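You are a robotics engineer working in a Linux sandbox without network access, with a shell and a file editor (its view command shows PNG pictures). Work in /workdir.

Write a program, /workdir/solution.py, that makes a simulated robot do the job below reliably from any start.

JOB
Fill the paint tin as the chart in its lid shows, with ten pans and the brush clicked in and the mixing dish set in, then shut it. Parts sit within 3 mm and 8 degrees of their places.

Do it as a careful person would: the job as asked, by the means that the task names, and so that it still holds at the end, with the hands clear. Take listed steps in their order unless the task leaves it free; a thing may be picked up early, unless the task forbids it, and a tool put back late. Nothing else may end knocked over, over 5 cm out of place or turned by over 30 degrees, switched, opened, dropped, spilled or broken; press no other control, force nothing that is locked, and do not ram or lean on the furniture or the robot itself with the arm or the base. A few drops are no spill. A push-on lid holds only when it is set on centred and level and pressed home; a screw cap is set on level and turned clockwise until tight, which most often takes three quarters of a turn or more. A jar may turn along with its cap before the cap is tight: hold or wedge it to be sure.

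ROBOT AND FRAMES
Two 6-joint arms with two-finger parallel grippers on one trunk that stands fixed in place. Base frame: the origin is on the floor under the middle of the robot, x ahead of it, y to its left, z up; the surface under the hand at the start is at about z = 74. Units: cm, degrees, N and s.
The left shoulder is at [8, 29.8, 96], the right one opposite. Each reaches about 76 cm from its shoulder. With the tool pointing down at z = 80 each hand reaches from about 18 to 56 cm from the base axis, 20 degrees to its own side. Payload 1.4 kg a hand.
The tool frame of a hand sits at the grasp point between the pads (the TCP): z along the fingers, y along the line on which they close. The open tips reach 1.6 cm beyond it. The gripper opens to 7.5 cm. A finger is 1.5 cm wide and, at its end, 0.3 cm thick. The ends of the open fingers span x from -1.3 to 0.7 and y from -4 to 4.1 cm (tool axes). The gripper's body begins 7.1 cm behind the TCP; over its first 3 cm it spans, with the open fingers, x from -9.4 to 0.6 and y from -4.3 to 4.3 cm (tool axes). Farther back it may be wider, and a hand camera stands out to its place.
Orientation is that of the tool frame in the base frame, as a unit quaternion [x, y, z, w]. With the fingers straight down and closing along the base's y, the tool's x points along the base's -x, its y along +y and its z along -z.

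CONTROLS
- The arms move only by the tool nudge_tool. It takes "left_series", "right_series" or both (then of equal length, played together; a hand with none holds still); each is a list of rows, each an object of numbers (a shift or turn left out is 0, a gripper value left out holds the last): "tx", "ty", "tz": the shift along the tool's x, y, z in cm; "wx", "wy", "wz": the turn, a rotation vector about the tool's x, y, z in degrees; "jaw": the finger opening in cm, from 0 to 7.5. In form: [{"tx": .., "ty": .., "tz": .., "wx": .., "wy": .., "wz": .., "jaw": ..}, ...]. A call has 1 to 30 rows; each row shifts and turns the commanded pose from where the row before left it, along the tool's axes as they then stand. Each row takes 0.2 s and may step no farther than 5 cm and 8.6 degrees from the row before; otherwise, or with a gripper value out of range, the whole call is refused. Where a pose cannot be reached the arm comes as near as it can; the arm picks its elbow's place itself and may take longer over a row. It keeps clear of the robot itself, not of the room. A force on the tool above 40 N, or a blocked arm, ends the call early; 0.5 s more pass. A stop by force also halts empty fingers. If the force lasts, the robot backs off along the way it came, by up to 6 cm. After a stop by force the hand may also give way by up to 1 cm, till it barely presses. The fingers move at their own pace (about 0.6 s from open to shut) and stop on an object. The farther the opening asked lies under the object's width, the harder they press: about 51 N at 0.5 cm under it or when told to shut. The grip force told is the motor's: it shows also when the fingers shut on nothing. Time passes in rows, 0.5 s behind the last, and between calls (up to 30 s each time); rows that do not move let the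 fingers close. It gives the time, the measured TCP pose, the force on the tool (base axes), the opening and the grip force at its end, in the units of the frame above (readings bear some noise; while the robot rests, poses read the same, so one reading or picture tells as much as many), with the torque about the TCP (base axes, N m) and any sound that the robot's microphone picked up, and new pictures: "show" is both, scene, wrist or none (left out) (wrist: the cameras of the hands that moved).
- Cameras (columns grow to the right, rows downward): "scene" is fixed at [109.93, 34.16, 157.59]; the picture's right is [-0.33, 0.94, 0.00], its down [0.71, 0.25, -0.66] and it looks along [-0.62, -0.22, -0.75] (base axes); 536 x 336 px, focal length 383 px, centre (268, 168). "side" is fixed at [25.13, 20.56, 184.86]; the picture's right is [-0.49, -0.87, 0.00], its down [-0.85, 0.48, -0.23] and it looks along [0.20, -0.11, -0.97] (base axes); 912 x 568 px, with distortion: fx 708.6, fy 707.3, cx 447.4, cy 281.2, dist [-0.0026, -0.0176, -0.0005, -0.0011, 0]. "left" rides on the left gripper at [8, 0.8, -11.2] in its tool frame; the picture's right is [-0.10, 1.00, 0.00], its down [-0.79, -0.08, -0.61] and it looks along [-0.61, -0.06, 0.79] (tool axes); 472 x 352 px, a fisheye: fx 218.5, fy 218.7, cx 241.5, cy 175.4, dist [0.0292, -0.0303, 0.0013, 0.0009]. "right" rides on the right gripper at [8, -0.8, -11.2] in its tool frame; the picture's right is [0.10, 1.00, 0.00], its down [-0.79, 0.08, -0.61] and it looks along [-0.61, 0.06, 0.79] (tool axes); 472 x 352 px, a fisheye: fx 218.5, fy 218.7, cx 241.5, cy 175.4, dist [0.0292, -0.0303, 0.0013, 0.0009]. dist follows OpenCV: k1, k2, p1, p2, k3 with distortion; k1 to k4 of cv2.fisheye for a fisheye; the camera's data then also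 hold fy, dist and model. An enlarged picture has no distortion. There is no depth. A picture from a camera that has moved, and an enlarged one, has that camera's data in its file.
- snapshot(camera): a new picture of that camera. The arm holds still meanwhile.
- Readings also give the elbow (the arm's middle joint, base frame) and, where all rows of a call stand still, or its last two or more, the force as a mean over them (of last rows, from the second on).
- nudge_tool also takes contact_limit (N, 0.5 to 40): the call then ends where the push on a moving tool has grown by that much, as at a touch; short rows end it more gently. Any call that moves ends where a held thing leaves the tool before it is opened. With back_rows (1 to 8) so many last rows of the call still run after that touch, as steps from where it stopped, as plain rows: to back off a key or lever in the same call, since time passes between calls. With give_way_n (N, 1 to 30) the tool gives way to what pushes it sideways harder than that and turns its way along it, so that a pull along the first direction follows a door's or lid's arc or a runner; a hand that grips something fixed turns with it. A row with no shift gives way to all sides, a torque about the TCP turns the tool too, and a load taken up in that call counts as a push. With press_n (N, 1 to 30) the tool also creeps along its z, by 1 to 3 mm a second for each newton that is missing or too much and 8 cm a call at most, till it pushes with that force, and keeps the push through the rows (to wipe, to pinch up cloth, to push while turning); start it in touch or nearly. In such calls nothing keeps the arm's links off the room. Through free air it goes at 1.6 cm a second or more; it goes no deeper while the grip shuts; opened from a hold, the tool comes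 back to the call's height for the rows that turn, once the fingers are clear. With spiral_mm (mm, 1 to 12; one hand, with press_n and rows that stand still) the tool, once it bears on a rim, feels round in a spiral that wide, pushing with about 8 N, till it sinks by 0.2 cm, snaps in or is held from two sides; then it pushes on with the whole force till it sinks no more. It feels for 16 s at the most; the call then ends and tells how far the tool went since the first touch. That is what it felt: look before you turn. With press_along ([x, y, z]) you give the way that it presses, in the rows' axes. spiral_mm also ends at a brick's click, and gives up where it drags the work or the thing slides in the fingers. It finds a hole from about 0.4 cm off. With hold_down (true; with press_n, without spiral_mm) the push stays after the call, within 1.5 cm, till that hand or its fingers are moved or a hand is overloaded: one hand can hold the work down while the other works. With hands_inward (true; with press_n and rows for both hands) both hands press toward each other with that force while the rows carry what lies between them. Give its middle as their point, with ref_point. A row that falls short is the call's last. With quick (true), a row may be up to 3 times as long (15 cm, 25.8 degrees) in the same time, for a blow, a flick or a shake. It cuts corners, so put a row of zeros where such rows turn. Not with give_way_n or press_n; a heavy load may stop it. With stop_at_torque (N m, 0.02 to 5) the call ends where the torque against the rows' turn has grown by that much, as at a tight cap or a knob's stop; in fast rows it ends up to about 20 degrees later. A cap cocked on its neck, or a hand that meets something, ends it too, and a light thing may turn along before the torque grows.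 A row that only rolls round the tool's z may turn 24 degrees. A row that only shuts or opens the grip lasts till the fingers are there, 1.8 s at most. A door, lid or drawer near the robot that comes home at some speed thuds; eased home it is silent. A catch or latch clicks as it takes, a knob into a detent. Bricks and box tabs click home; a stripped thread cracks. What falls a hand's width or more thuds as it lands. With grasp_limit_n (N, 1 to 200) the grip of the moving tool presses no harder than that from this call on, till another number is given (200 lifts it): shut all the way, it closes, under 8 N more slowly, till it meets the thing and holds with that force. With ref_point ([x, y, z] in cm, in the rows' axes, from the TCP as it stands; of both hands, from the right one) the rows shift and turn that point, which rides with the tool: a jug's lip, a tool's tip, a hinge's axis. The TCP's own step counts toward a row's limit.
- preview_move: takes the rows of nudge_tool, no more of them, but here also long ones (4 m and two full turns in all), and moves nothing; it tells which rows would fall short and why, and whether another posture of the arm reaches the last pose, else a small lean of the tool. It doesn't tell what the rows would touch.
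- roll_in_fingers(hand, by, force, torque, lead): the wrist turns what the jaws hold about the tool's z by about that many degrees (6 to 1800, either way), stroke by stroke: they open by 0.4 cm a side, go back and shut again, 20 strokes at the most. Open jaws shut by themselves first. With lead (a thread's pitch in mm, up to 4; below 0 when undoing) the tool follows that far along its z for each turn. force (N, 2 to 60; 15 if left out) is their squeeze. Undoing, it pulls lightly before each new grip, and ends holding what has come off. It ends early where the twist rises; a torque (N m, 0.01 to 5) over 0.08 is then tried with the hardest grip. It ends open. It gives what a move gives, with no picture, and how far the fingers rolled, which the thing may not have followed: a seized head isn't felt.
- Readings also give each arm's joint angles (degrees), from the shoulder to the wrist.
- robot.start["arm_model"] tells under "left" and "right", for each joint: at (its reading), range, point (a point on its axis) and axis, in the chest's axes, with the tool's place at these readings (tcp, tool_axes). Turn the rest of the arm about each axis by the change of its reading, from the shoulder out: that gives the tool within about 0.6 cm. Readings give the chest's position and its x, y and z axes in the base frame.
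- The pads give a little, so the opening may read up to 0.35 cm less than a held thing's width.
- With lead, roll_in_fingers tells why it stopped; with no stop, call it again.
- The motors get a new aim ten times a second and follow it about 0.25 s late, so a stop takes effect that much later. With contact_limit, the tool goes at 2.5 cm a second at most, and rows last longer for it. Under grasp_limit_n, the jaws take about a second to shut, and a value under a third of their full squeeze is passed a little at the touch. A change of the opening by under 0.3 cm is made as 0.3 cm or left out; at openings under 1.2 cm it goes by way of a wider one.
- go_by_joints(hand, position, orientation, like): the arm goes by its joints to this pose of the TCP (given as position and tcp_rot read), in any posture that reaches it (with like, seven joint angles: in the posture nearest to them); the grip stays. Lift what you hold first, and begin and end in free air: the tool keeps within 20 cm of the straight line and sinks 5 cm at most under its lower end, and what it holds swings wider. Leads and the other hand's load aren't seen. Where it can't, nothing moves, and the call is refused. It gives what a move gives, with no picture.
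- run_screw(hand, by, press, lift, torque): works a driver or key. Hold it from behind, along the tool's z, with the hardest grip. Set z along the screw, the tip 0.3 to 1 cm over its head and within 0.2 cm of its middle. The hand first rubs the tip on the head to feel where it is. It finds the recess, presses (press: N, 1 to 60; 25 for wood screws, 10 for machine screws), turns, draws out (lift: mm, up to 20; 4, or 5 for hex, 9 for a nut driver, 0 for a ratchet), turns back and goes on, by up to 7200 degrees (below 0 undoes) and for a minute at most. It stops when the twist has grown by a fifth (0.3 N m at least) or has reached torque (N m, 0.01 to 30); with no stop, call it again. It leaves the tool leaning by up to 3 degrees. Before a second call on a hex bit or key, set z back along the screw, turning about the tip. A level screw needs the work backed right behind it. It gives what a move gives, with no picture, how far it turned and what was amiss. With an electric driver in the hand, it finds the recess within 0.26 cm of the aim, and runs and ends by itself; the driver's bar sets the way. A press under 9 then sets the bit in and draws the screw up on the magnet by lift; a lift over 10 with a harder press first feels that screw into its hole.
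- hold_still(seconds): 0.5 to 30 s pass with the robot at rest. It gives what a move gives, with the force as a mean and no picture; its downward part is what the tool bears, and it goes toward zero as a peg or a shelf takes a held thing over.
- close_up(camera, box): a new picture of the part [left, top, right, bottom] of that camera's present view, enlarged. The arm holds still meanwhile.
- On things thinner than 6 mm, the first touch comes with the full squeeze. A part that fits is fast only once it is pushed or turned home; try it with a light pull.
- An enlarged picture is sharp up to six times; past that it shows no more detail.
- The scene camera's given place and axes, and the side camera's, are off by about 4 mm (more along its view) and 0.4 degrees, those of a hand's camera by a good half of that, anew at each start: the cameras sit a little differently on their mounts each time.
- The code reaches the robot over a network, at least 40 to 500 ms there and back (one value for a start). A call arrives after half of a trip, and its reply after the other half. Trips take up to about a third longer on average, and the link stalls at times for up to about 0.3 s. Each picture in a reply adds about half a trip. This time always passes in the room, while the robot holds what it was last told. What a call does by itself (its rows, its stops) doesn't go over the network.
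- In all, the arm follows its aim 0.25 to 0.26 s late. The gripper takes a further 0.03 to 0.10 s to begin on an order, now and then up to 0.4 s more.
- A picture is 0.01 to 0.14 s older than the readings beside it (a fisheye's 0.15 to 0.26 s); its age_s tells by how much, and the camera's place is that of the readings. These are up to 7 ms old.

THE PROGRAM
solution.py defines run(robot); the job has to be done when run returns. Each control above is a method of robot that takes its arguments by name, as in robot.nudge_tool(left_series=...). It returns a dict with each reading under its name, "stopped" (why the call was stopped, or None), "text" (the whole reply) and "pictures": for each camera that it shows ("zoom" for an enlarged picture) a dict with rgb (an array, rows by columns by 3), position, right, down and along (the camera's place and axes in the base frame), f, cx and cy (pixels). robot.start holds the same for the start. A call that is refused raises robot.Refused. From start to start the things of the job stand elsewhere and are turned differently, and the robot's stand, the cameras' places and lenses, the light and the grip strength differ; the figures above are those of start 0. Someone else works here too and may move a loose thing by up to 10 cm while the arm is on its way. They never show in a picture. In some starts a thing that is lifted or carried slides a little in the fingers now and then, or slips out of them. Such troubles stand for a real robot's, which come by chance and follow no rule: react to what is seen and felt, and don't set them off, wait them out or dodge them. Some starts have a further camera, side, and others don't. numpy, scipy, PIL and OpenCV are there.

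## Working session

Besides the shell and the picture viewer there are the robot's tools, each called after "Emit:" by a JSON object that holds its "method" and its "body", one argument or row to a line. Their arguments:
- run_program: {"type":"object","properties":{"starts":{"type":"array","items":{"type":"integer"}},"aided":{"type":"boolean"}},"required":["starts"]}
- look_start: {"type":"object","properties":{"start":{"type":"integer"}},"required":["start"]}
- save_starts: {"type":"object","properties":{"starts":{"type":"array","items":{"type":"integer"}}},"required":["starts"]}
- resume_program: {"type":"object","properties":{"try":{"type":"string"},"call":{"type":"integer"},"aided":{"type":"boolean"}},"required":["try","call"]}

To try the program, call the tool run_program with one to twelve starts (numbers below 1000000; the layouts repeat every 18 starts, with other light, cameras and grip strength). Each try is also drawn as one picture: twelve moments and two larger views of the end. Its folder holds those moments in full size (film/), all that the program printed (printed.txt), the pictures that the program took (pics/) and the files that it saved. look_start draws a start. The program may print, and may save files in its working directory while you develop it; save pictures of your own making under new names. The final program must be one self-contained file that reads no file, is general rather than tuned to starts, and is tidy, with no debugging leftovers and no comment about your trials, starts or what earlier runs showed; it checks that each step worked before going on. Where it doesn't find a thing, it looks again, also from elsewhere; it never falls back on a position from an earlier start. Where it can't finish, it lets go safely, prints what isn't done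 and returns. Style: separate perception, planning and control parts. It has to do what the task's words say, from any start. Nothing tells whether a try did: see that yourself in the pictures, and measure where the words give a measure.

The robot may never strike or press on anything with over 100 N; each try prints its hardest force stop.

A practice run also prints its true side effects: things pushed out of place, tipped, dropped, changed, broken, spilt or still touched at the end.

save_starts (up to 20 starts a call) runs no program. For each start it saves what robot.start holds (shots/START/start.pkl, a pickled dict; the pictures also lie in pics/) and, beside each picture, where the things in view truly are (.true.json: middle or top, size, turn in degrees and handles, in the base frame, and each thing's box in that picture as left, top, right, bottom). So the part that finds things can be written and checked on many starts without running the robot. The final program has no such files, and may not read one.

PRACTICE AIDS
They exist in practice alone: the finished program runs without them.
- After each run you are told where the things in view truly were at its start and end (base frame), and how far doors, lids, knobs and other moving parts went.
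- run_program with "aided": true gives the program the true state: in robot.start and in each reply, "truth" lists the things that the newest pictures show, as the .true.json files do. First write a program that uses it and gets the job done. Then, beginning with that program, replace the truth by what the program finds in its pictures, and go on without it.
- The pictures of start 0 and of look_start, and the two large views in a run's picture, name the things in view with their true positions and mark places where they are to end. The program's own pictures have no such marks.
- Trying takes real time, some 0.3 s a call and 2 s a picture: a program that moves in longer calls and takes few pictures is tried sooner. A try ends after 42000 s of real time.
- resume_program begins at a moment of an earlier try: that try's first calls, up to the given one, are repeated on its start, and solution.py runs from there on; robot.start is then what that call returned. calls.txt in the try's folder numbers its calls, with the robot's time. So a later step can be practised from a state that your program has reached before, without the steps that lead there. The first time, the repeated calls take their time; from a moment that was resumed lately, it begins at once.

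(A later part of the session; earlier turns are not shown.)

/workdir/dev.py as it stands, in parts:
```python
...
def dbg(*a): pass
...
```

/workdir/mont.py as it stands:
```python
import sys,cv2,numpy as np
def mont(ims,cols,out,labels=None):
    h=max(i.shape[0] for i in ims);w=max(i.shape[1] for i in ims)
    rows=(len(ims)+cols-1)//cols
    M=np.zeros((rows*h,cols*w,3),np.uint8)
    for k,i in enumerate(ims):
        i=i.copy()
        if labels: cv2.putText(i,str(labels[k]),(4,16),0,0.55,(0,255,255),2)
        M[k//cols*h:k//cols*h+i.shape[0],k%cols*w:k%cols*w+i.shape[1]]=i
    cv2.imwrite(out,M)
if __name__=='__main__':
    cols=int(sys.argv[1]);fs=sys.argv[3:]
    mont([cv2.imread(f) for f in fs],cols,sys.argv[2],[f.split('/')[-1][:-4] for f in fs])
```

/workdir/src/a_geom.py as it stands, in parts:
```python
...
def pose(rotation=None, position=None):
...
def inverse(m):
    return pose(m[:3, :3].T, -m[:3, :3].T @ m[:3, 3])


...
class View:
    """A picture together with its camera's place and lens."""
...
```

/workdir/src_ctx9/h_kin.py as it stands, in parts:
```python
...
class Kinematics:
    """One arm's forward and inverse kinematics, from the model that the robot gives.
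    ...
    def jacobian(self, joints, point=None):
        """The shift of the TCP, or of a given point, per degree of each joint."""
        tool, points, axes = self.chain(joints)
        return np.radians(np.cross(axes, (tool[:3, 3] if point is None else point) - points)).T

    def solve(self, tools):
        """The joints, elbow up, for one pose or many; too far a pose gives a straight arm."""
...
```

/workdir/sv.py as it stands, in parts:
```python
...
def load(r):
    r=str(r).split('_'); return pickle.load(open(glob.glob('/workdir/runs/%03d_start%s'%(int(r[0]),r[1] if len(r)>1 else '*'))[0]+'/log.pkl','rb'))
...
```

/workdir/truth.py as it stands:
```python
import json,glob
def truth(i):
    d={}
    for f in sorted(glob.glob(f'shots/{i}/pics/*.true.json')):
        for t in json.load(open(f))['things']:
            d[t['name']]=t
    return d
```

View /workdir/runs/045_start12/film.png

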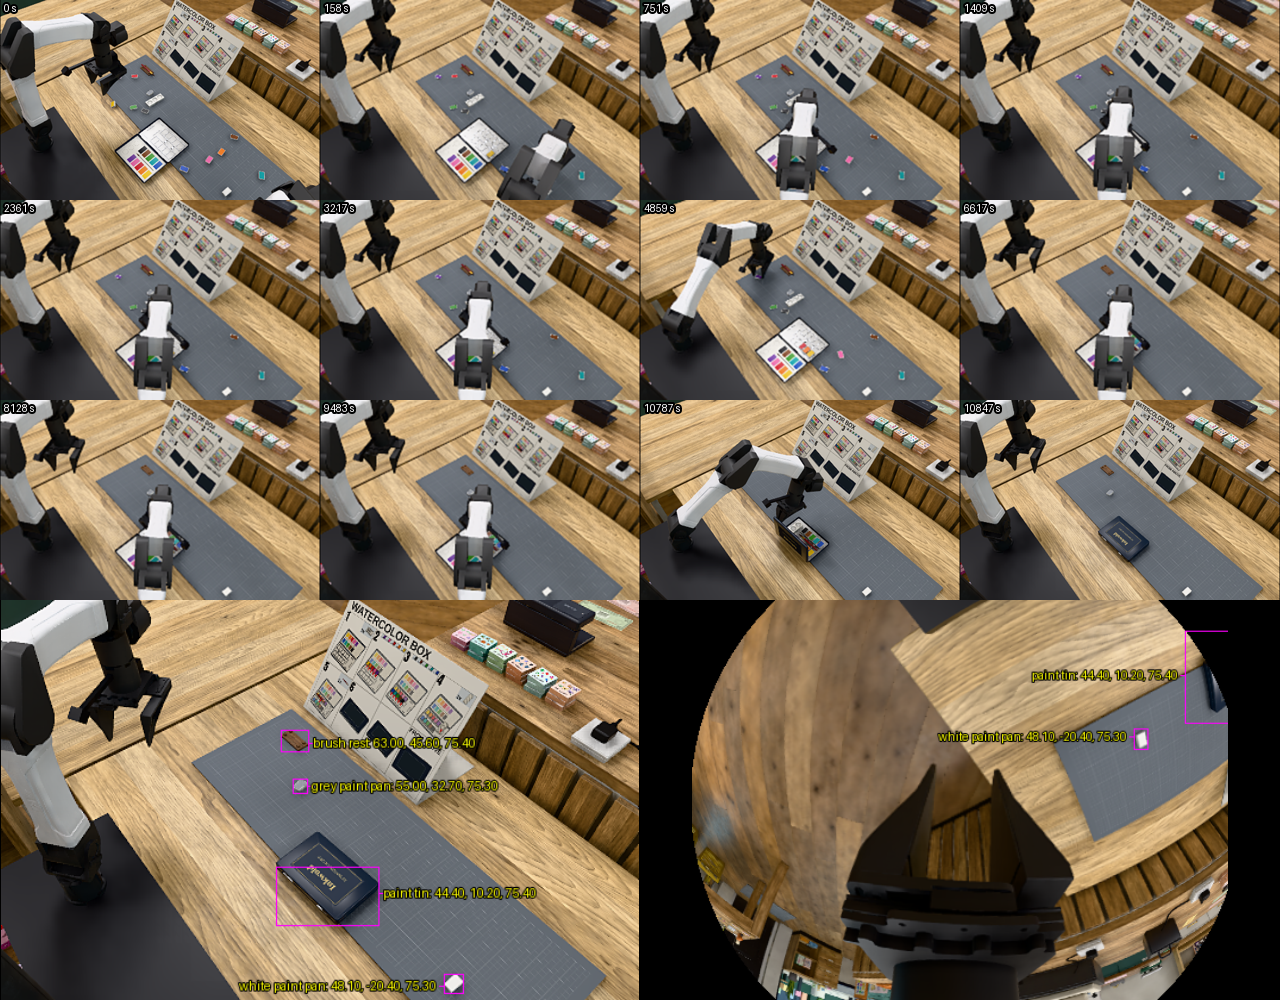

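```bash
cd /workdir && cat src/m_arm.py src/n_hand.py src/h_kin.py
```

```text
# =============================================================================
# Control: one arm
# =============================================================================

ROW_SHIFT, ROW_TURN, CALL_ROWS = 4.5, 8.0, 30

# Per joint: how far friction keeps it from its aim (degrees) and its stiffness (N cm a degree).
PLAY = np.array([0.4, 1.15, 0.65, 0.8, 0.8, 0.6])
STIFFNESS = np.array([140.0, 140.0, 140.0, 17.5, 17.5, 17.5])
SHOULDER = np.eye(6)[1]


def line_between(a, b, shift_step, turn_step=ROW_TURN):
    """Poses from a (left out) to b, on a straight line."""
    run, swing = b[:3, 3] - a[:3, 3], turn_vector(a[:3, :3].T @ b[:3, :3])
    count = max(1, int(np.ceil(max(length(run) / shift_step, length(swing) / turn_step))))
    return [pose(a[:3, :3] @ turn(swing * t), a[:3, 3] + run * t)
            for t in np.arange(1, count + 1) / count]


class Arm:
    """Moves one arm through absolute poses and keeps its newest readings.

    clicked tells whether a click was heard during its moves since that flag was last cleared.
    """

    def __init__(self, robot, side):
        self.robot, self.side = robot, side
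        self.kin = Kinematics(robot.start, side)
        self.clicked = False
        self._note(robot.start)
        self.command = self.tool.copy()
        self.lag, self.landings = np.zeros(6), 0

    def _note(self, reply):
        side = self.side
        self.reply = reply
        self.tool = pose(Rotation.from_quat(reply[side + "_tcp_rot"]).as_matrix(), reply[side + "_position"])
        self.jaw, self.squeeze = reply[side + "_grip_width"], reply[side + "_gripper_force"]
        self.force = np.array(reply[side + "_contact_force"])
        self.clicked |= any(line.startswith("heard") and ("snap" in line or "click" in line)
                            for line in reply.get("text", "").splitlines())

    @property
    def joints(self):
        return self.kin.solve(self.tool)

    def play(self, poses, jaw=None, **options):
        """Command the poses, a row each. False if the robot stopped early."""
        rows, last = [], self.command
        for target in poses:
            for m in line_between(last, target, ROW_SHIFT):
                row = dict(zip(("tx", "ty", "tz", "wx", "wy", "wz"), map(float, step_between(last, m))))
                rows.append(row if jaw is None else {**row, "jaw": float(jaw)})
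                last = m
        for first in range(0, len(rows), CALL_ROWS):
            series = {self.side + "_series": rows[first:first + CALL_ROWS]}
            self._note(self.robot.nudge_tool(**series, **options))
            if self.reply["stopped"] or "out of reach" in self.reply["text"]:
                self.command = self.tool.copy()
                return False
        self.command = last
        return True

    def play_joints(self, path, **options):
        path = np.clip(path, self.kin.low + 0.5, self.kin.high - 0.5)
        return self.play([self.kin.forward(joints) for joints in path], **options)

    def glide(self, target, step=3.5, **options):
        return self.play(line_between(self.command, target, step) + [target], **options)

    def grip(self, jaw, **options):
        return self.play([self.command], jaw=jaw, **options)

    def route(self, target, fence):
        """Poses through free air to a target: by the joints, at evenly changing height, round fence and plate."""
        ends = np.array([self.command, target])
        start, end = self.kin.solve(ends)
        count = int(np.ceil(max(length(ends[1, :3, 3] - ends[0, :3, 3]) / 3.2, np.abs(end - start).max() / 6.5, 1)))
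        path = []
        for t in np.arange(1, count) / count:
            tool = self.kin.forward(start + t * (end - start))
            tool[2, 3] = ends[:, 2, 3] @ [1 - t, t]
            if fence is not None:
                excess = beyond_fence(fence, tool) - beyond_fence(fence, ends).max()
                tool[:3, 3] -= fence[0] * np.clip(excess, 0.0, 10.0 * np.sin(np.pi * t))
            outward = unit((tool[:3, 3] - self.kin.shoulder) * [1, 1, 0])
            wanted = min(3.5, self.kin.clearance(ends).min() + 8.0 * np.sin(np.pi * t))
            options = np.array([pose(position=outward * away) @ tool for away in np.arange(0.0, 15.0, 0.5)])
            path.append(options[np.argmax(self.kin.clearance(options) >= wanted)])
        return path + [target] * 2

    def travel(self, target, fence=None, **options):
        """Go through free air to a pose; after a stop, go on from a little higher and nearer."""
        for _ in range(3):
            arrived = self.play(self.route(target, fence), **options)
            if arrived or not self.reply["stopped"]:
                break
            inward = unit((self.kin.shoulder - self.tool[:3, 3]) * [1, 1, 0])
            self.glide(pose(position=2.0 * (UP + inward)) @ self.tool, step=1.0)
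        self.resync()
        return arrived

    def resync(self):
        """Name the commanded pose outright, so that the rows' rounding does not add up."""
        try:
            self._note(self.robot.go_by_joints(
                hand=self.side, position=self.command[:3, 3].tolist(),
                orientation=Rotation.from_matrix(self.command[:3, :3]).as_quat().tolist(),
                like=np.insert(self.kin.solve(self.command), 2, 0.0).tolist()))
            stopped = self.reply["stopped"]
        except self.robot.Refused:
            stopped = True
        if stopped:
            self.command = self.tool.copy()
        self.landings = min(self.landings, 1)

    def land(self, target, rise, **options):
        """Come down onto a pose so that each joint arrives from one side, its friction made up for."""
        if not self.kin.reaches(target):
            return False
        goal = self.kin.solve(target)
        jacobian = self.kin.jacobian(goal)
        way = np.array([1.0, -1.0, -1.0, 1.0, -np.sign(jacobian[:, 0] @ jacobian[:, 4]) or 1.0, 1.0])
        lead = way * (2 * PLAY + [0.5, 1, 1, 1.5, 1.2, 1.5])
        lead[1] = rise / jacobian[2, 1] - 2 * PLAY[1]
        end = goal - way * PLAY + self.lag
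        haste = np.array([3, 1, 3, 1.5, 3, 3])
        path = [end + lead * [0, 1, 0, 0, 0, 0]] * 2 + [end + lead] * 3
        path += [end + lead * np.clip(1 - t * haste, 0, 1) for t in (1 / 3, 2 / 3, 1, 1)]
        arrived = self.play_joints(path, **options)
        miss = self.joints - goal
        if arrived and np.abs(miss).max() < 2.5:
            self.landings += 1
            self.lag = np.clip(self.lag - miss / min(self.landings, 5), -2.0, 2.0)
        return arrived

    def swung(self, joints, drop):
        """The joints after the shoulder alone has lowered the tool by so much."""
        joints = np.array(joints)
        joints[1] += drop / -self.kin.jacobian(joints)[2, 1]
        return joints

    def aim(self, target, height, **options):
        """Hover at a height from which the shoulder alone would lower the tool to a pose."""
        return self.land(self.kin.forward(self.swung(self.kin.solve(target), -height)), 1.2, **options)

    def sunk_to(self, target):
        """Where the tool would be if the shoulder alone lowered it to the height of a pose."""
        joints = self.joints
        for _ in range(2):
            joints = self.swung(joints, (self.kin.forward(joints) - target)[2, 3])
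        return self.kin.forward(joints)

    def sink(self, drop, pace=0.5):
        """Lower the tool, or raise it, by the shoulder alone, while friction holds the other joints."""
        end = self.swung(self.joints, drop) + self.lag + SHOULDER * PLAY * np.sign(drop)
        run = SHOULDER * (self.kin.solve(self.command) - end)
        return self.play_joints([end + run * t for t in np.linspace(1, 0, int(abs(drop) / pace) + 3)[1:]] + [end])

    def feel_down(self, most):
        """Lower the tool until it rests on something; the farther out, the longer the steps have to be."""
        top, step = self.tool[2, 3], max(1.0, -1.5 * self.kin.jacobian(self.joints)[2, 1])
        while top - self.tool[2, 3] < most:
            height = self.tool[2, 3]
            if not self.sink(step) or height - self.tool[2, 3] < 0.35:
                return True
        return False

    def press(self, direction, point, forces):
        """Push with a point that is in touch, a row for each force, bending each joint by its share."""
        joints = self.joints
        give = np.degrees(self.kin.jacobian(joints, point).T @ direction) / STIFFNESS
        return self.play_joints([joints + self.lag + SHOULDER * PLAY + give * force for force in forces])

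    def relax(self):
        """Stop pushing, without moving."""
        return self.play_joints([self.joints + self.lag] * 2)

    def rise(self, height):
        """Lift the tool straight up from where it is."""
        start, goal = self.kin.forward(self.joints + self.lag), self.tool[2, 3] + height
        path = self.kin.solve([shift(z=z) @ start for z in np.linspace(0, height, int(height / 1.3) + 2)[1:]])
        if not self.play_joints(np.vstack([path, path[-1]]) - SHOULDER * PLAY) or self.tool[2, 3] < goal - 2.0:
            dbg('RISE', goal - self.tool[2, 3])
            self.command = self.tool.copy()
            self.glide(shift(z=height) @ self.tool)
            self.resync()

    def follow(self, poses, **options):
        """Go along a smooth path, each joint aimed ahead by as much as friction holds it back."""
        path = self.kin.solve([self.tool] + list(poses))
        ahead = PLAY * np.tanh(np.gradient(path, axis=0) / 0.15)
        return self.play_joints((path + ahead + self.lag)[1:], **options)
# =============================================================================
# Control: an arm with its camera and fingers
# =============================================================================

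FULL_GRIP = 200


class Hand(Arm):
    """An arm that also takes pictures, each placed where the arm's readings put its camera."""

    def __init__(self, robot, side):
        super().__init__(robot, side)
        self.lens = View(robot.start["pictures"][side])
        self.given_mount = self.mount = inverse(self.tool) @ self.lens.pose
        self.outward = 1.0 if side == "left" else -1.0
        self.partner, self.parked = None, False

    def station(self, azimuth, radius, height, tilt):
        """A pose in the air in front of the shoulder; the azimuth counts away from the other arm."""
        azimuth *= self.outward
        place = self.kin.shoulder + radius * turn([0, 0, azimuth])[:, 0]
        return pose(hand_turn(azimuth, tilt), [*place[:2], height])

    def park(self, fence=None):
        if not self.parked:
            self.parked = self.travel(self.station(38, 24, 100, 0), fence)

    def go(self, target, fence=None, **options):
        """Travel to a pose, once the other arm is out of the way."""
        self.partner.park(fence)
        self.parked = False
        return self.travel(target, fence, **options)

    @property
    def holding(self):
        return self.jaw > 0.5 and self.squeeze > 3.0

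    def let_go(self, room):
        """Stop pushing, open the fingers by so much and draw them up."""
        self.relax()
        self.grip(min(self.jaw + room, 7.5))
        self.sink(-1.2)
        self.rise(HOVER - 1.2)

    def free(self):
        """Put down what the fingers still hold, and lift them clear."""
        if not self.parked:
            if self.holding:
                self.feel_down(30.0)
            self.let_go(1.4)
            self.grip(7.5, grasp_limit_n=FULL_GRIP)

    def _view(self, picture):
        view = View(picture)
        self.tool = view.pose @ inverse(self.given_mount)
        view.pose = self.tool @ self.mount
        cover_hand(view, self.tool, self.jaw, 0.12)
        cover_box(view, self.kin.plate * [1, -1, 1] - [PLATE_DEPTH, 0, PLATE_THICKNESS], self.kin.plate)
        dbg('view', view)
        return view

    def look(self):
        return self._view(self.robot.snapshot(camera=self.side)["pictures"][self.side])

    def zoom(self, point, half):
        """An enlarged picture of what lies within half (cm) of a point."""
        lens = self.lens
        lens.pose = self.tool @ self.mount
        reach = np.clip(half * lens.focal[0] / length(point - lens.position), 8, lens.size.min() / 2 - 1)
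        middle = np.clip(lens.project(point), reach, lens.size - reach)
        box = [int(round(v)) for v in (*(middle - reach), *(middle + reach))]
        return self._view(self.robot.close_up(camera=self.side, box=box)["pictures"]["zoom"])

    def calibrate(self):
        """Find the camera's place on the hand from a picture of the fingers."""
        for azimuth, height in ((15, 96), (0, 90), (30, 92), (-15, 94)):
            self.go(self.station(azimuth, 26, height, 0), jaw=3.4)
            self.play([self.command] * 2, show="wrist")
            self.given_mount = self.mount = inverse(self.tool) @ View(self.reply["pictures"][self.side]).pose
            view = self.zoom(apply(self.tool, [0, 0, 0.5]), 3.6)
            fit = fit_fingers(view, self.tool, self.jaw)
            dbg('fingers', fit.share, step_between(self.tool, fit.pose)[:3])
            if fit.share > 0.68:
                self.mount = inverse(fit.pose) @ view.pose
                return


def make_hands(robot):
    left, right = Hand(robot, "left"), Hand(robot, "right")
    left.partner, right.partner = right, left
    right.park()
    return left, right


def nearest_hand(hands, place):
    return min(hands, key=lambda hand: length(place - hand.kin.shoulder))
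# =============================================================================
# Planning: the arm's kinematics
# =============================================================================

MOVING_JOINTS = [0, 1, 3, 4, 5, 6]
SQUARE_POSTURE = np.array([0.0, 0.0, 90.0, 90.0, 90.0, 0.0])
DOWN = np.diag([-1.0, 1.0, -1.0])
LEAST_BEND = 19.0

# The plate that carries the arms: its upper front corner from the left shoulder, its depth and thickness.
PLATE_CORNER, PLATE_DEPTH, PLATE_THICKNESS = np.array([10.0, 13.4, -10.0]), 24.0, 6.0

# Balls (x, y, z, radius) in the tool's frame round the fingers, the gripper, the camera and its line of sight.
HAND_BALLS = np.array([[x, y, z, radius] for x, z, radius in ((-1.2, -2.0, 1.2), (-1.4, -8.6, 2.5), (-7.4, -8.6, 2.5))
                       for y in (-2.3, 2.3)] + [[-4.4, 0.0, -14.0, 3.5], [9.5, 0.0, -13.5, 2.5]]
                      + [[0.72 * back, 0.0, -back, 0.0] for back in (4.0, 7.0, 9.5)])


def hand_turn(yaw, tilt=0.0):
    """The tool pointing down, turned about the vertical, its tips swung away from its camera."""
    return turn([0, 0, yaw]) @ turn([0, -tilt, 0]) @ DOWN


class Kinematics:
    """One arm's forward and inverse kinematics, from the model that the robot gives.

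    The joints are: swivel, shoulder, elbow, wrist pitch, wrist yaw and roll.
    """

    def __init__(self, start, hand):
        model = start["arm_model"][hand]
        chest = pose(np.array(start["chest axes"]).T, start["chest position"])
        self.home = np.array(model["at"])[MOVING_JOINTS]
        self.low, self.high = np.array(model["range"])[MOVING_JOINTS].T
        self.points = apply(chest, np.array(model["point"])[MOVING_JOINTS])
        self.axes = unit(np.array(model["axis"])[MOVING_JOINTS] @ chest[:3, :3].T)
        u, _, vt = np.linalg.svd(np.array(model["tool_axes"]).T)
        self.tool = chest @ pose(u @ vt, model["tcp"])

        tool, points, axes = self.chain(SQUARE_POSTURE)
        self.shoulder = np.r_[points[0, :2], points[1, 2]]
        self.facing = heading(points[3] - points[0])
        ahead = turn([0, 0, self.facing])[:, 0]
        wrist = np.r_[points[5, :2], points[4, 2]]
        self.wrist = apply(inverse(tool), wrist)
        self.offset = (points[1] - points[0]) @ ahead
        self.links = [length(b - a) for a, b in zip(points[1:4], [*points[2:4], wrist])]
        self.plate = np.abs(self.shoulder) + PLATE_CORNER
        self.straight = 90.0 - angle_between(points[3] - points[2], UP)
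        self.signs = np.sign([axes[0, 2], axes[4] @ ahead, axes[5] @ tool[:3, 2]])

    def chain(self, joints):
        """The tool's pose, and a point on and the direction of each joint's axis."""
        rotation, offset = np.eye(3), np.zeros(3)
        points, axes = np.empty((6, 3)), np.empty((6, 3))
        for i in range(6):
            points[i], axes[i] = rotation @ self.points[i] + offset, rotation @ self.axes[i]
            rotation = rotation @ turn(self.axes[i] * (joints[i] - self.home[i]))
            offset = points[i] - rotation @ self.points[i]
        return pose(rotation, offset) @ self.tool, points, axes

    def forward(self, joints):
        return self.chain(joints)[0]

    def jacobian(self, joints, point=None):
        """The shift of the TCP, or of a given point, per degree of each joint."""
        tool, points, axes = self.chain(joints)
        return np.radians(np.cross(axes, (tool[:3, 3] if point is None else point) - points)).T

    def solve(self, tools):
        """The joints, elbow up, for one pose or many; too far a pose gives a straight arm."""
        tools = np.asarray(tools)
        wrist = tools[..., :3, :3] @ self.wrist + tools[..., :3, 3] - self.shoulder
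        swivel = np.arctan2(wrist[..., 1], wrist[..., 0])

        def in_plane(v):
            c, s = np.cos(swivel), np.sin(swivel)
            return v[..., 0] * c + v[..., 1] * s, v[..., 1] * c - v[..., 0] * s, v[..., 2]

        out, side, up = in_plane(tools[..., :3, 2])
        pitch, yaw = np.arctan2(out, up) % (2 * np.pi), np.arcsin(np.clip(side, -1, 1))
        out, side, up = in_plane(tools[..., :3, 1])
        roll = np.arctan2(up * np.sin(pitch) - out * np.cos(pitch),
                          side * np.cos(yaw) - (out * np.sin(pitch) + up * np.cos(pitch)) * np.sin(yaw))
        upper, fore, hand = self.links
        out = np.hypot(wrist[..., 0], wrist[..., 1]) - self.offset - hand * np.sin(pitch)
        up = wrist[..., 2] - hand * np.cos(pitch)
        bend = np.arccos(np.clip((out ** 2 + up ** 2 - upper ** 2 - fore ** 2) / (2 * upper * fore), -1, 1))
        lift = np.arctan2(out, up) - np.arctan2(fore * np.sin(bend), upper + fore * np.cos(bend))
        swivel, lift, bend, pitch, yaw, roll = np.degrees([swivel, lift, bend, pitch, yaw, roll])
        elbow = bend + self.straight
        return np.stack([self.signs[0] * (swivel - self.facing), lift, elbow, pitch - lift - elbow,
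                         90.0 + self.signs[1] * yaw, self.signs[2] * roll], -1)

    def reaches(self, tool):
        joints = self.solve(tool)
        return bool(np.all(joints > self.low + 1.0) and np.all(joints < self.high - 1.0) and joints[2] > LEAST_BEND - 3.0)

    def off_plate(self, points):
        """How far points are from the plate that carries the arms, and from the space under it."""
        return np.linalg.norm(np.maximum(np.abs(points) - self.plate, 0.0), axis=-1)

    def clearance(self, tools):
        """How far the hand keeps from the plate."""
        return (self.off_plate(carried(tools, HAND_BALLS[:, :3])) - HAND_BALLS[:, 3]).min(-1)

    def strain(self, tools):
        """A cost for poses near the arm's limits or near the plate; infinite for those beyond them."""
        joints, clearance = self.solve(tools), self.clearance(tools)
        margin = np.minimum(joints - self.low, self.high - joints).min(-1)
        elbow = joints[..., 2]
        cost = (np.maximum(10.0 - margin, 0.0) / 4 + (np.maximum(42.0 - elbow, 0.0) / 12) ** 2
                + 1.6 * np.maximum(3.0 - clearance, 0.0) ** 2)
        return np.where((margin > 3.0) & (elbow > LEAST_BEND) & (clearance > 0.3), cost, np.inf)
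```

```bash
cd /workdir && ls runs/045_start12 | head; sed -n 160,180p runs/045_start12/calls.txt | cut -c1-300; python3 - <<'E'
import pickle
L=pickle.load(open('runs/045_start12/log.pkl','rb'))
print(len(L)); print({k:(v if k not in('png','cover') else 0) for k,v in L[64].items()})
E
cat sv.py; cat t63.py
```

```text
calls.txt
dbg.txt
film
film.png
log.pkl
pics
printed.txt
solution.py
160 234.8 s nudge_tool
161 235.1 s close_up
162 235.5 s snapshot
163 238.3 s nudge_tool
164 240.9 s nudge_tool
165 243.5 s nudge_tool
166 246.0 s nudge_tool
167 246.3 s close_up
168 246.7 s snapshot
169 248.9 s nudge_tool
170 249.1 s snapshot
171 250.4 s nudge_tool
172 250.7 s snapshot
173 252.8 s nudge_tool
174 253.1 s snapshot
175 255.9 s nudge_tool
176 256.1 s close_up
177 256.5 s snapshot
178 258.9 s nudge_tool
179 259.1 s snapshot
180 260.5 s nudge_tool
3980
{'view': {'pose': array([[-9.83731164e-01, -1.41921611e-01, -1.10141973e-01,
         4.37871589e+01],
       [-1.78882355e-01,  7.17340888e-01,  6.73367028e-01,
        -3.36958200e+00],
       [-1.65559927e-02,  6.82114585e-01, -7.31057858e-01,
         8.93727077e+01],
       [ 0.00000000e+00,  0.00000000e+00,  0.00000000e+00,
         1.00000000e+00]]), 'focal': array([218.5, 218.7]), 'centre': array([241. , 174.9]), 'fisheye': True, 'dist': array([ 0.0292, -0.0303,  0.0013,  0.0009]), 'size': array([472, 352])}, 'png': 0, 'cover': 0, 'notes': ['see tin (1.00 250 [ 0.03 -0.01  0.01 -0.06 -0.04 -0.02] [0.13])']}
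from dev import *
import sys
def load(r):
    r=str(r).split('_'); return pickle.load(open(glob.glob('/workdir/runs/%03d_start%s'%(int(r[0]),r[1] if len(r)>1 else '*'))[0]+'/log.pkl','rb'))
if __name__=='__main__':
    L=load(sys.argv[1]); ids=[int(i) for i in sys.argv[2:]]
    ims=[]
    for i in ids:
        im=unkeep(L[i]).rgb[:,:,::-1]; S=330 if len(ids)>4 else 472
        o=np.zeros((S,S,3),np.uint8); k=S/max(im.shape[:2]); im=cv2.resize(im,None,fx=k,fy=k,interpolation=cv2.INTER_AREA); o[:im.shape[0],:im.shape[1]]=im[:S,:S]; ims.append(o)
    mont(ims,4 if len(ids)>4 else len(ids),'v/m.png',[str(i) for i in ids])
import glob,re
for d in sorted(glob.glob('runs/03[129]_*')+glob.glob('runs/04*')):
    try: L=[re.sub(r'^\S+ ','',l).strip() for l in open(d+'/dbg.txt') if l.strip()]
    except: continue
    last=None;n=0
    for l in L:
        if l.startswith('seated'): last=l;n=0
        if l.startswith('press 6'): n+=1
        if l.startswith('DONE'):
            if n or l.split()[2]=='False': print(d[5:],last[7:],n,l.split()[2:])
            n=0
```

```bash
cd /workdir && ls runs/045_start12/pics | head -20; ls runs/045_start12/pics | wc -l; cat runs/045_start12/pics/$(ls runs/045_start12/pics | grep json | sed -n 40p); df -h /workdir | tail -1; du -sh runs
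```

```text
000_left.json
000_left.png
000_right.json
000_right.png
000_scene.json
000_scene.png
000_side.json
000_side.png
008_right.json
008_right.png
009_zoom.json
009_zoom.png
016_left.json
016_left.png
017_zoom.json
017_zoom.png
020_left.json
020_left.png
021_zoom.json
021_zoom.png
7980
{"position": [43.54, -1.19, 86.77], "right": [-0.985, -0.1649, -0.0509], "down": [-0.132, 0.5293, 0.8381], "along": [-0.1112, 0.8323, -0.5431], "f": 218.5, "cx": 241.5, "cy": 175.4, "fy": 218.7, "dist": [0.0292, -0.0303, 0.0013, 0.0009], "model": "fisheye", "age_s": 0.203}/dev/vda        252G   13G   70G  15% /
11G	runs
```

```bash
cd /workdir && cat > t68.py <<'E'
from dev import *
import json,sys,re
run=sys.argv[1]; side=sys.argv[2]; t0,t1=map(int,sys.argv[3:5])
st=pickle.load(open('shots/%d/start.pkl'%(int(run.split('start')[1])%18),'rb'))
K=Kinematics(st,side)
tool=pose(Rotation.from_quat(st['left_tcp_rot']).as_matrix(),st['left_position'])
M=inverse(tool)@View(st['pictures']['left']).pose
if side=='right':
    F=np.diag([1,-1,1,1.]); M=F@M@np.diag([-1,1,1,1.])
def P(n):
    f=f'runs/{run}/pics/{n:03d}_{side}.json'
    j=json.load(open(f)); R=np.array([j['right'],j['down'],j['along']]).T; u,_,vt=np.linalg.svd(R)
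    return pose(u@vt,j['position'])@inverse(M)
last=None
for l in open(f'runs/{run}/dbg.txt'):
    m=re.match(r'(\d+)\|(\d+)\|-?\d+ (.*)',l)
    if not m or not t0<=int(m[1])<=t1: continue
    if m[3].startswith('see tin'):
        try: T=P(int(m[2]))
        except FileNotFoundError: continue
        q=K.solve(T)
        cur=(q,T,m[3])
        if last is not None: d=(q-last[0],(T-last[1])[:3,3])
        last=cur
    if m[3].startswith('sunk'):
        J=K.jacobian(q); print(m[1],m[3][:15],'q',np.round(q),'dq',np.round(d[0],2),'dxyz',np.round(d[1],2),'non-J2',np.round(d[1]-J[:,1]*d[0][1],2),cur[2][17:45])
E
python3 t68.py 045_start12 right 50 1300
```

```text
Traceback (most recent call last):
  File "/workdir/t68.py", line 26, in <module>
    J=K.jacobian(q); print(m[1],m[3][:15],'q',np.round(q),'dq',np.round(d[0],2),'dxyz',np.round(d[1],2),'non-J2',np.round(d[1]-J[:,1]*d[0][1],2),cur[2][17:45])
                 ^
NameError: name 'q' is not defined
```

```bash
cd /workdir && ls runs/045_start12/pics | sed -n 100,130p | tr '\n' ' '; grep -n "right" runs/045_start12/calls.txt | head -3; sed -n 1,40p runs/045_start12/calls.txt | tr '\n' ';'
```

```text
1018_right.png 1021_zoom.json 1021_zoom.png 1022_right.json 1022_right.png 1024_zoom.json 1024_zoom.png 1025_right.json 1025_right.png 1027_zoom.json 1027_zoom.png 1028_right.json 1028_right.png 1030_zoom.json 1030_zoom.png 1031_right.json 1031_right.png 1033_zoom.json 1033_zoom.png 1034_right.json 1034_right.png 1036_right.json 1036_right.png 1038_right.json 1038_right.png 1040_right.json 1040_right.png 1042_zoom.json 1042_zoom.png 1043_right.json 1043_right.png 1 2.5 s nudge_tool;2 3.5 s go_by_joints;3 5.6 s nudge_tool;4 6.6 s go_by_joints;5 8.4 s nudge_tool;6 9.4 s go_by_joints;7 10.5 s nudge_tool;8 10.9 s close_up;9 12.9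 s nudge_tool;10 13.9 s go_by_joints;11 15.7 s nudge_tool;12 16.7 s go_by_joints;13 17.8 s nudge_tool;14 18.2 s close_up;15 20.2 s nudge_tool;16 21.2 s go_by_joints;17 21.5 s snapshot;18 22.0 s close_up;19 24.9 s nudge_tool;20 25.8 s go_by_joints;21 26.1 s snapshot;22 26.6 s close_up;23 29.5 s nudge_tool;24 30.4 s go_by_joints;25 30.7 s snapshot;26 31.2 s close_up;27 32.1 s close_up;28 32.7 s close_up;29 33.5 s close_up;30 34.1 s close_up;31 34.9 s close_up;32 37.6 s nudge_tool;33 38.6 s go_by_joints;34 38.9 s snapshot;35 39.3 s close_up;36 40.0 s close_up;37 40.9 s close_up;38 42.2 s close_up;39 43.0 s close_up;40 44.2 s close_up;
```

```bash
cd /workdir && cat > t68.py <<'E'
from sv import *
import json,sys,re
run=sys.argv[1]; t0,t1=map(int,sys.argv[2:4])
L=load(run); d=glob.glob('runs/%03d_start%s'%(int(run.split('_')[0]),run.split('_')[1]))[0]
st=pickle.load(open('shots/%d/start.pkl'%(int(run.split('_')[1])%18),'rb'))
K={s:Kinematics(st,s) for s in('left','right')}
tool=pose(Rotation.from_quat(st['left_tcp_rot']).as_matrix(),st['left_position'])
M={'left':inverse(tool)@View(st['pictures']['left']).pose}
M['right']=np.diag([1,-1,1,1.])@M['left']@np.diag([-1,1,1,1.])
# which hand: match the pose with the saved picture files
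J={s:np.array([json.load(open(f))['along'] for f in glob.glob(f'{d}/pics/*_{s}.json')]) for s in K}
last=None
for l in open(f'{d}/dbg.txt'):
    m=re.match(r'(\d+)\|\d+\|(-?\d+) (.*)',l)
    if not m or not t0<=int(m[1])<=t1: continue
    if m[3].startswith('PART'): print(m[3])
    if m[3].startswith('see tin'):
        c=L[int(m[2])]['view']['pose']
        side=min(K,key=lambda s:np.linalg.norm(J[s]-c[:3,2],axis=1).min())
        T=c@inverse(M[side]); q=K[side].solve(T); cur=(q,T,m[3])
        if last is not None: dd=(q-last[0],(T-last[1])[:3,3])
        last=cur
    if m[3].startswith('sunk'):
        j=K[side].jacobian(q); print(m[1],side[0],m[3][:15],'q',np.round(q),'dq',np.round(dd[0],2),'dxyz',np.round(dd[1],2),'non-J2',np.round(dd[1]-j[:,1]*dd[0][1],2),cur[2][17:45])
E
python3 t68.py 45_12 50 1300
```

```text
PART yellow 0 yellow [38.88 38.74 75.13]
102 l sunk 0.11 0.26  q [ 41.  53.  74.  49.  87. -48.] dq [ 0.06  1.73  0.06 -0.07  0.08  0.04] dxyz [-0.43  0.33 -1.34] non-J2 [-0.01 -0.03 -0.03]  [-0.04  0.06 -0.03  0.03 -0
PART orange 0 orange [58.46 -9.74 75.36]
PART orange 1 orange [ 54.19 -15.48  75.33]
248 r sunk 0.32 0.34  q [ 47.  73.  34.  70.  86. -48.] dq [ 0.16  2.44 -2.75  1.4   0.19  0.02] dxyz [-0.13 -0.01 -0.9 ] non-J2 [0.39 0.54 1.18]  [ 0.03  0.13 -0.03 -0.03  0
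258 r sunk 0.24 0.32  q [ 47.  72.  36.  69.  87. -48.] dq [ 0.11  2.8  -1.96  0.75  0.17  0.03] dxyz [-0.22 -0.16 -1.54] non-J2 [0.38 0.47 0.83]  [ 0.02  0.07 -0.01 -0.07  0
309 r sunk 0.38 0.47  q [ 46.  67.  45.  62.  84. -48.] dq [ 0.12  2.16 -2.22  1.09  0.14  0.03] dxyz [-0.07  0.03 -0.87] non-J2 [0.4  0.51 0.97]  [ 0.03  0.08 -0.03  0.02  0
344 r sunk 0.33 0.46  q [ 46.  67.  46.  62.  83. -48.] dq [ 0.04  2.07 -1.8   0.77  0.06  0.  ] dxyz [-0.06 -0.04 -0.98] non-J2 [0.39 0.43 0.78]  [-0.01  0.03 -0.03  0.15  0
385 r sunk 0.25 0.45  q [ 46.  66.  47.  61.  83. -49.] dq [ 0.14  1.5  -1.33  0.62  0.13  0.08] dxyz [-0.11  0.02 -0.7 ] non-J2 [0.22 0.35 0.58]  [ 0.05  0.07 -0.06  0.1   0
412 r sunk 0.31 0.43  q [ 46.  69.  41.  65.  84. -48.] dq [ 0.11  2.28 -2.05  0.93  0.1  -0.  ] dxyz [-0.12 -0.03 -1.06] non-J2 [0.37 0.48 0.88]  [ 0.02  0.07 -0.03  0.12  0
466 r sunk 0.30 0.43  q [ 46.  69.  42.  65.  85. -48.] dq [ 0.13  2.29 -1.68  0.78  0.11  0.02] dxyz [-0.21 -0.1  -1.22] non-J2 [0.29 0.42 0.72]  [ 0.04  0.09 -0.04  0.04  0
PART orange 2 orange [ 54.01 -16.56  75.34]
524 r sunk 0.18 0.35  q [ 45.  65.  49.  59.  81. -50.] dq [ 0.2   2.85 -1.3   0.7   0.13  0.06] dxyz [-0.45 -0.25 -1.87] non-J2 [0.18 0.39 0.56]  [ 0.08  0.12 -0.04  0.14  0
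579 r sunk 0.23 0.34  q [ 45.  65.  49.  59.  81. -50.] dq [ 0.05  2.42 -1.87  1.08  0.07  0.03] dxyz [-0.19 -0.16 -1.25] non-J2 [0.34 0.38 0.81]  [ 0.02  0.02 -0.03  0.12  0
589 r sunk 0.22 0.42  q [ 45.  65.  49.  59.  81. -50.] dq [ 0.06  2.81 -1.73  0.93  0.05  0.01] dxyz [-0.28 -0.23 -1.64] non-J2 [0.34 0.4  0.75]  [-0.01  0.06 -0.04  0.19  0
PART orange 3 orange [ 54.27 -16.45  75.35]
811 r sunk 0.28 0.37  q [ 45.  64.  51.  57.  81. -49.] dq [ 0.09  2.33 -1.95  1.18  0.08  0.08] dxyz [-0.19 -0.11 -1.13] non-J2 [0.32 0.41 0.85]  [ 0.02  0.06 -0.06 -0.05  0
959 r sunk 0.23 0.43  q [ 44.  62.  55.  54.  79. -50.] dq [ 0.09  1.93 -1.86  1.09  0.06  0.05] dxyz [-0.1  -0.   -0.83] non-J2 [0.33 0.42 0.81]  [ 0.03  0.08 -0.05  0.06  0
PART orange 4 orange [ 53.98 -16.75  75.37]
1091 r sunk 0.29 0.35  q [ 45.  65.  50.  58.  82. -49.] dq [ 0.08  2.73 -2.14  1.04  0.06  0.06] dxyz [-0.17 -0.09 -1.39] non-J2 [0.44 0.52 0.93]  [ 0.04  0.06 -0.05 -0.03  0
1151 r sunk 0.04 0.10  q [ 45.  64.  51.  58.  81. -49.] dq [ 0.17  2.22 -1.06  0.69  0.13  0.07] dxyz [-0.38 -0.22 -1.42] non-J2 [0.11 0.28 0.45]  [ 0.13  0.06 -0.04  0.26  0
PART red 0 red [57.45 44.89 75.98]
1207 l sunk 0.14 0.17  q [ 33.  41.  96.  32.  77. -54.] dq [ 0.16  1.68 -0.01 -0.07  0.18  0.05] dxyz [-0.45  0.21 -1.19] non-J2 [ 0.01 -0.09  0.  ]  [-0.12  0.11 -0.03 -0.03 -0
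PART pink 0 pink [52.27 -8.78 75.37]
```

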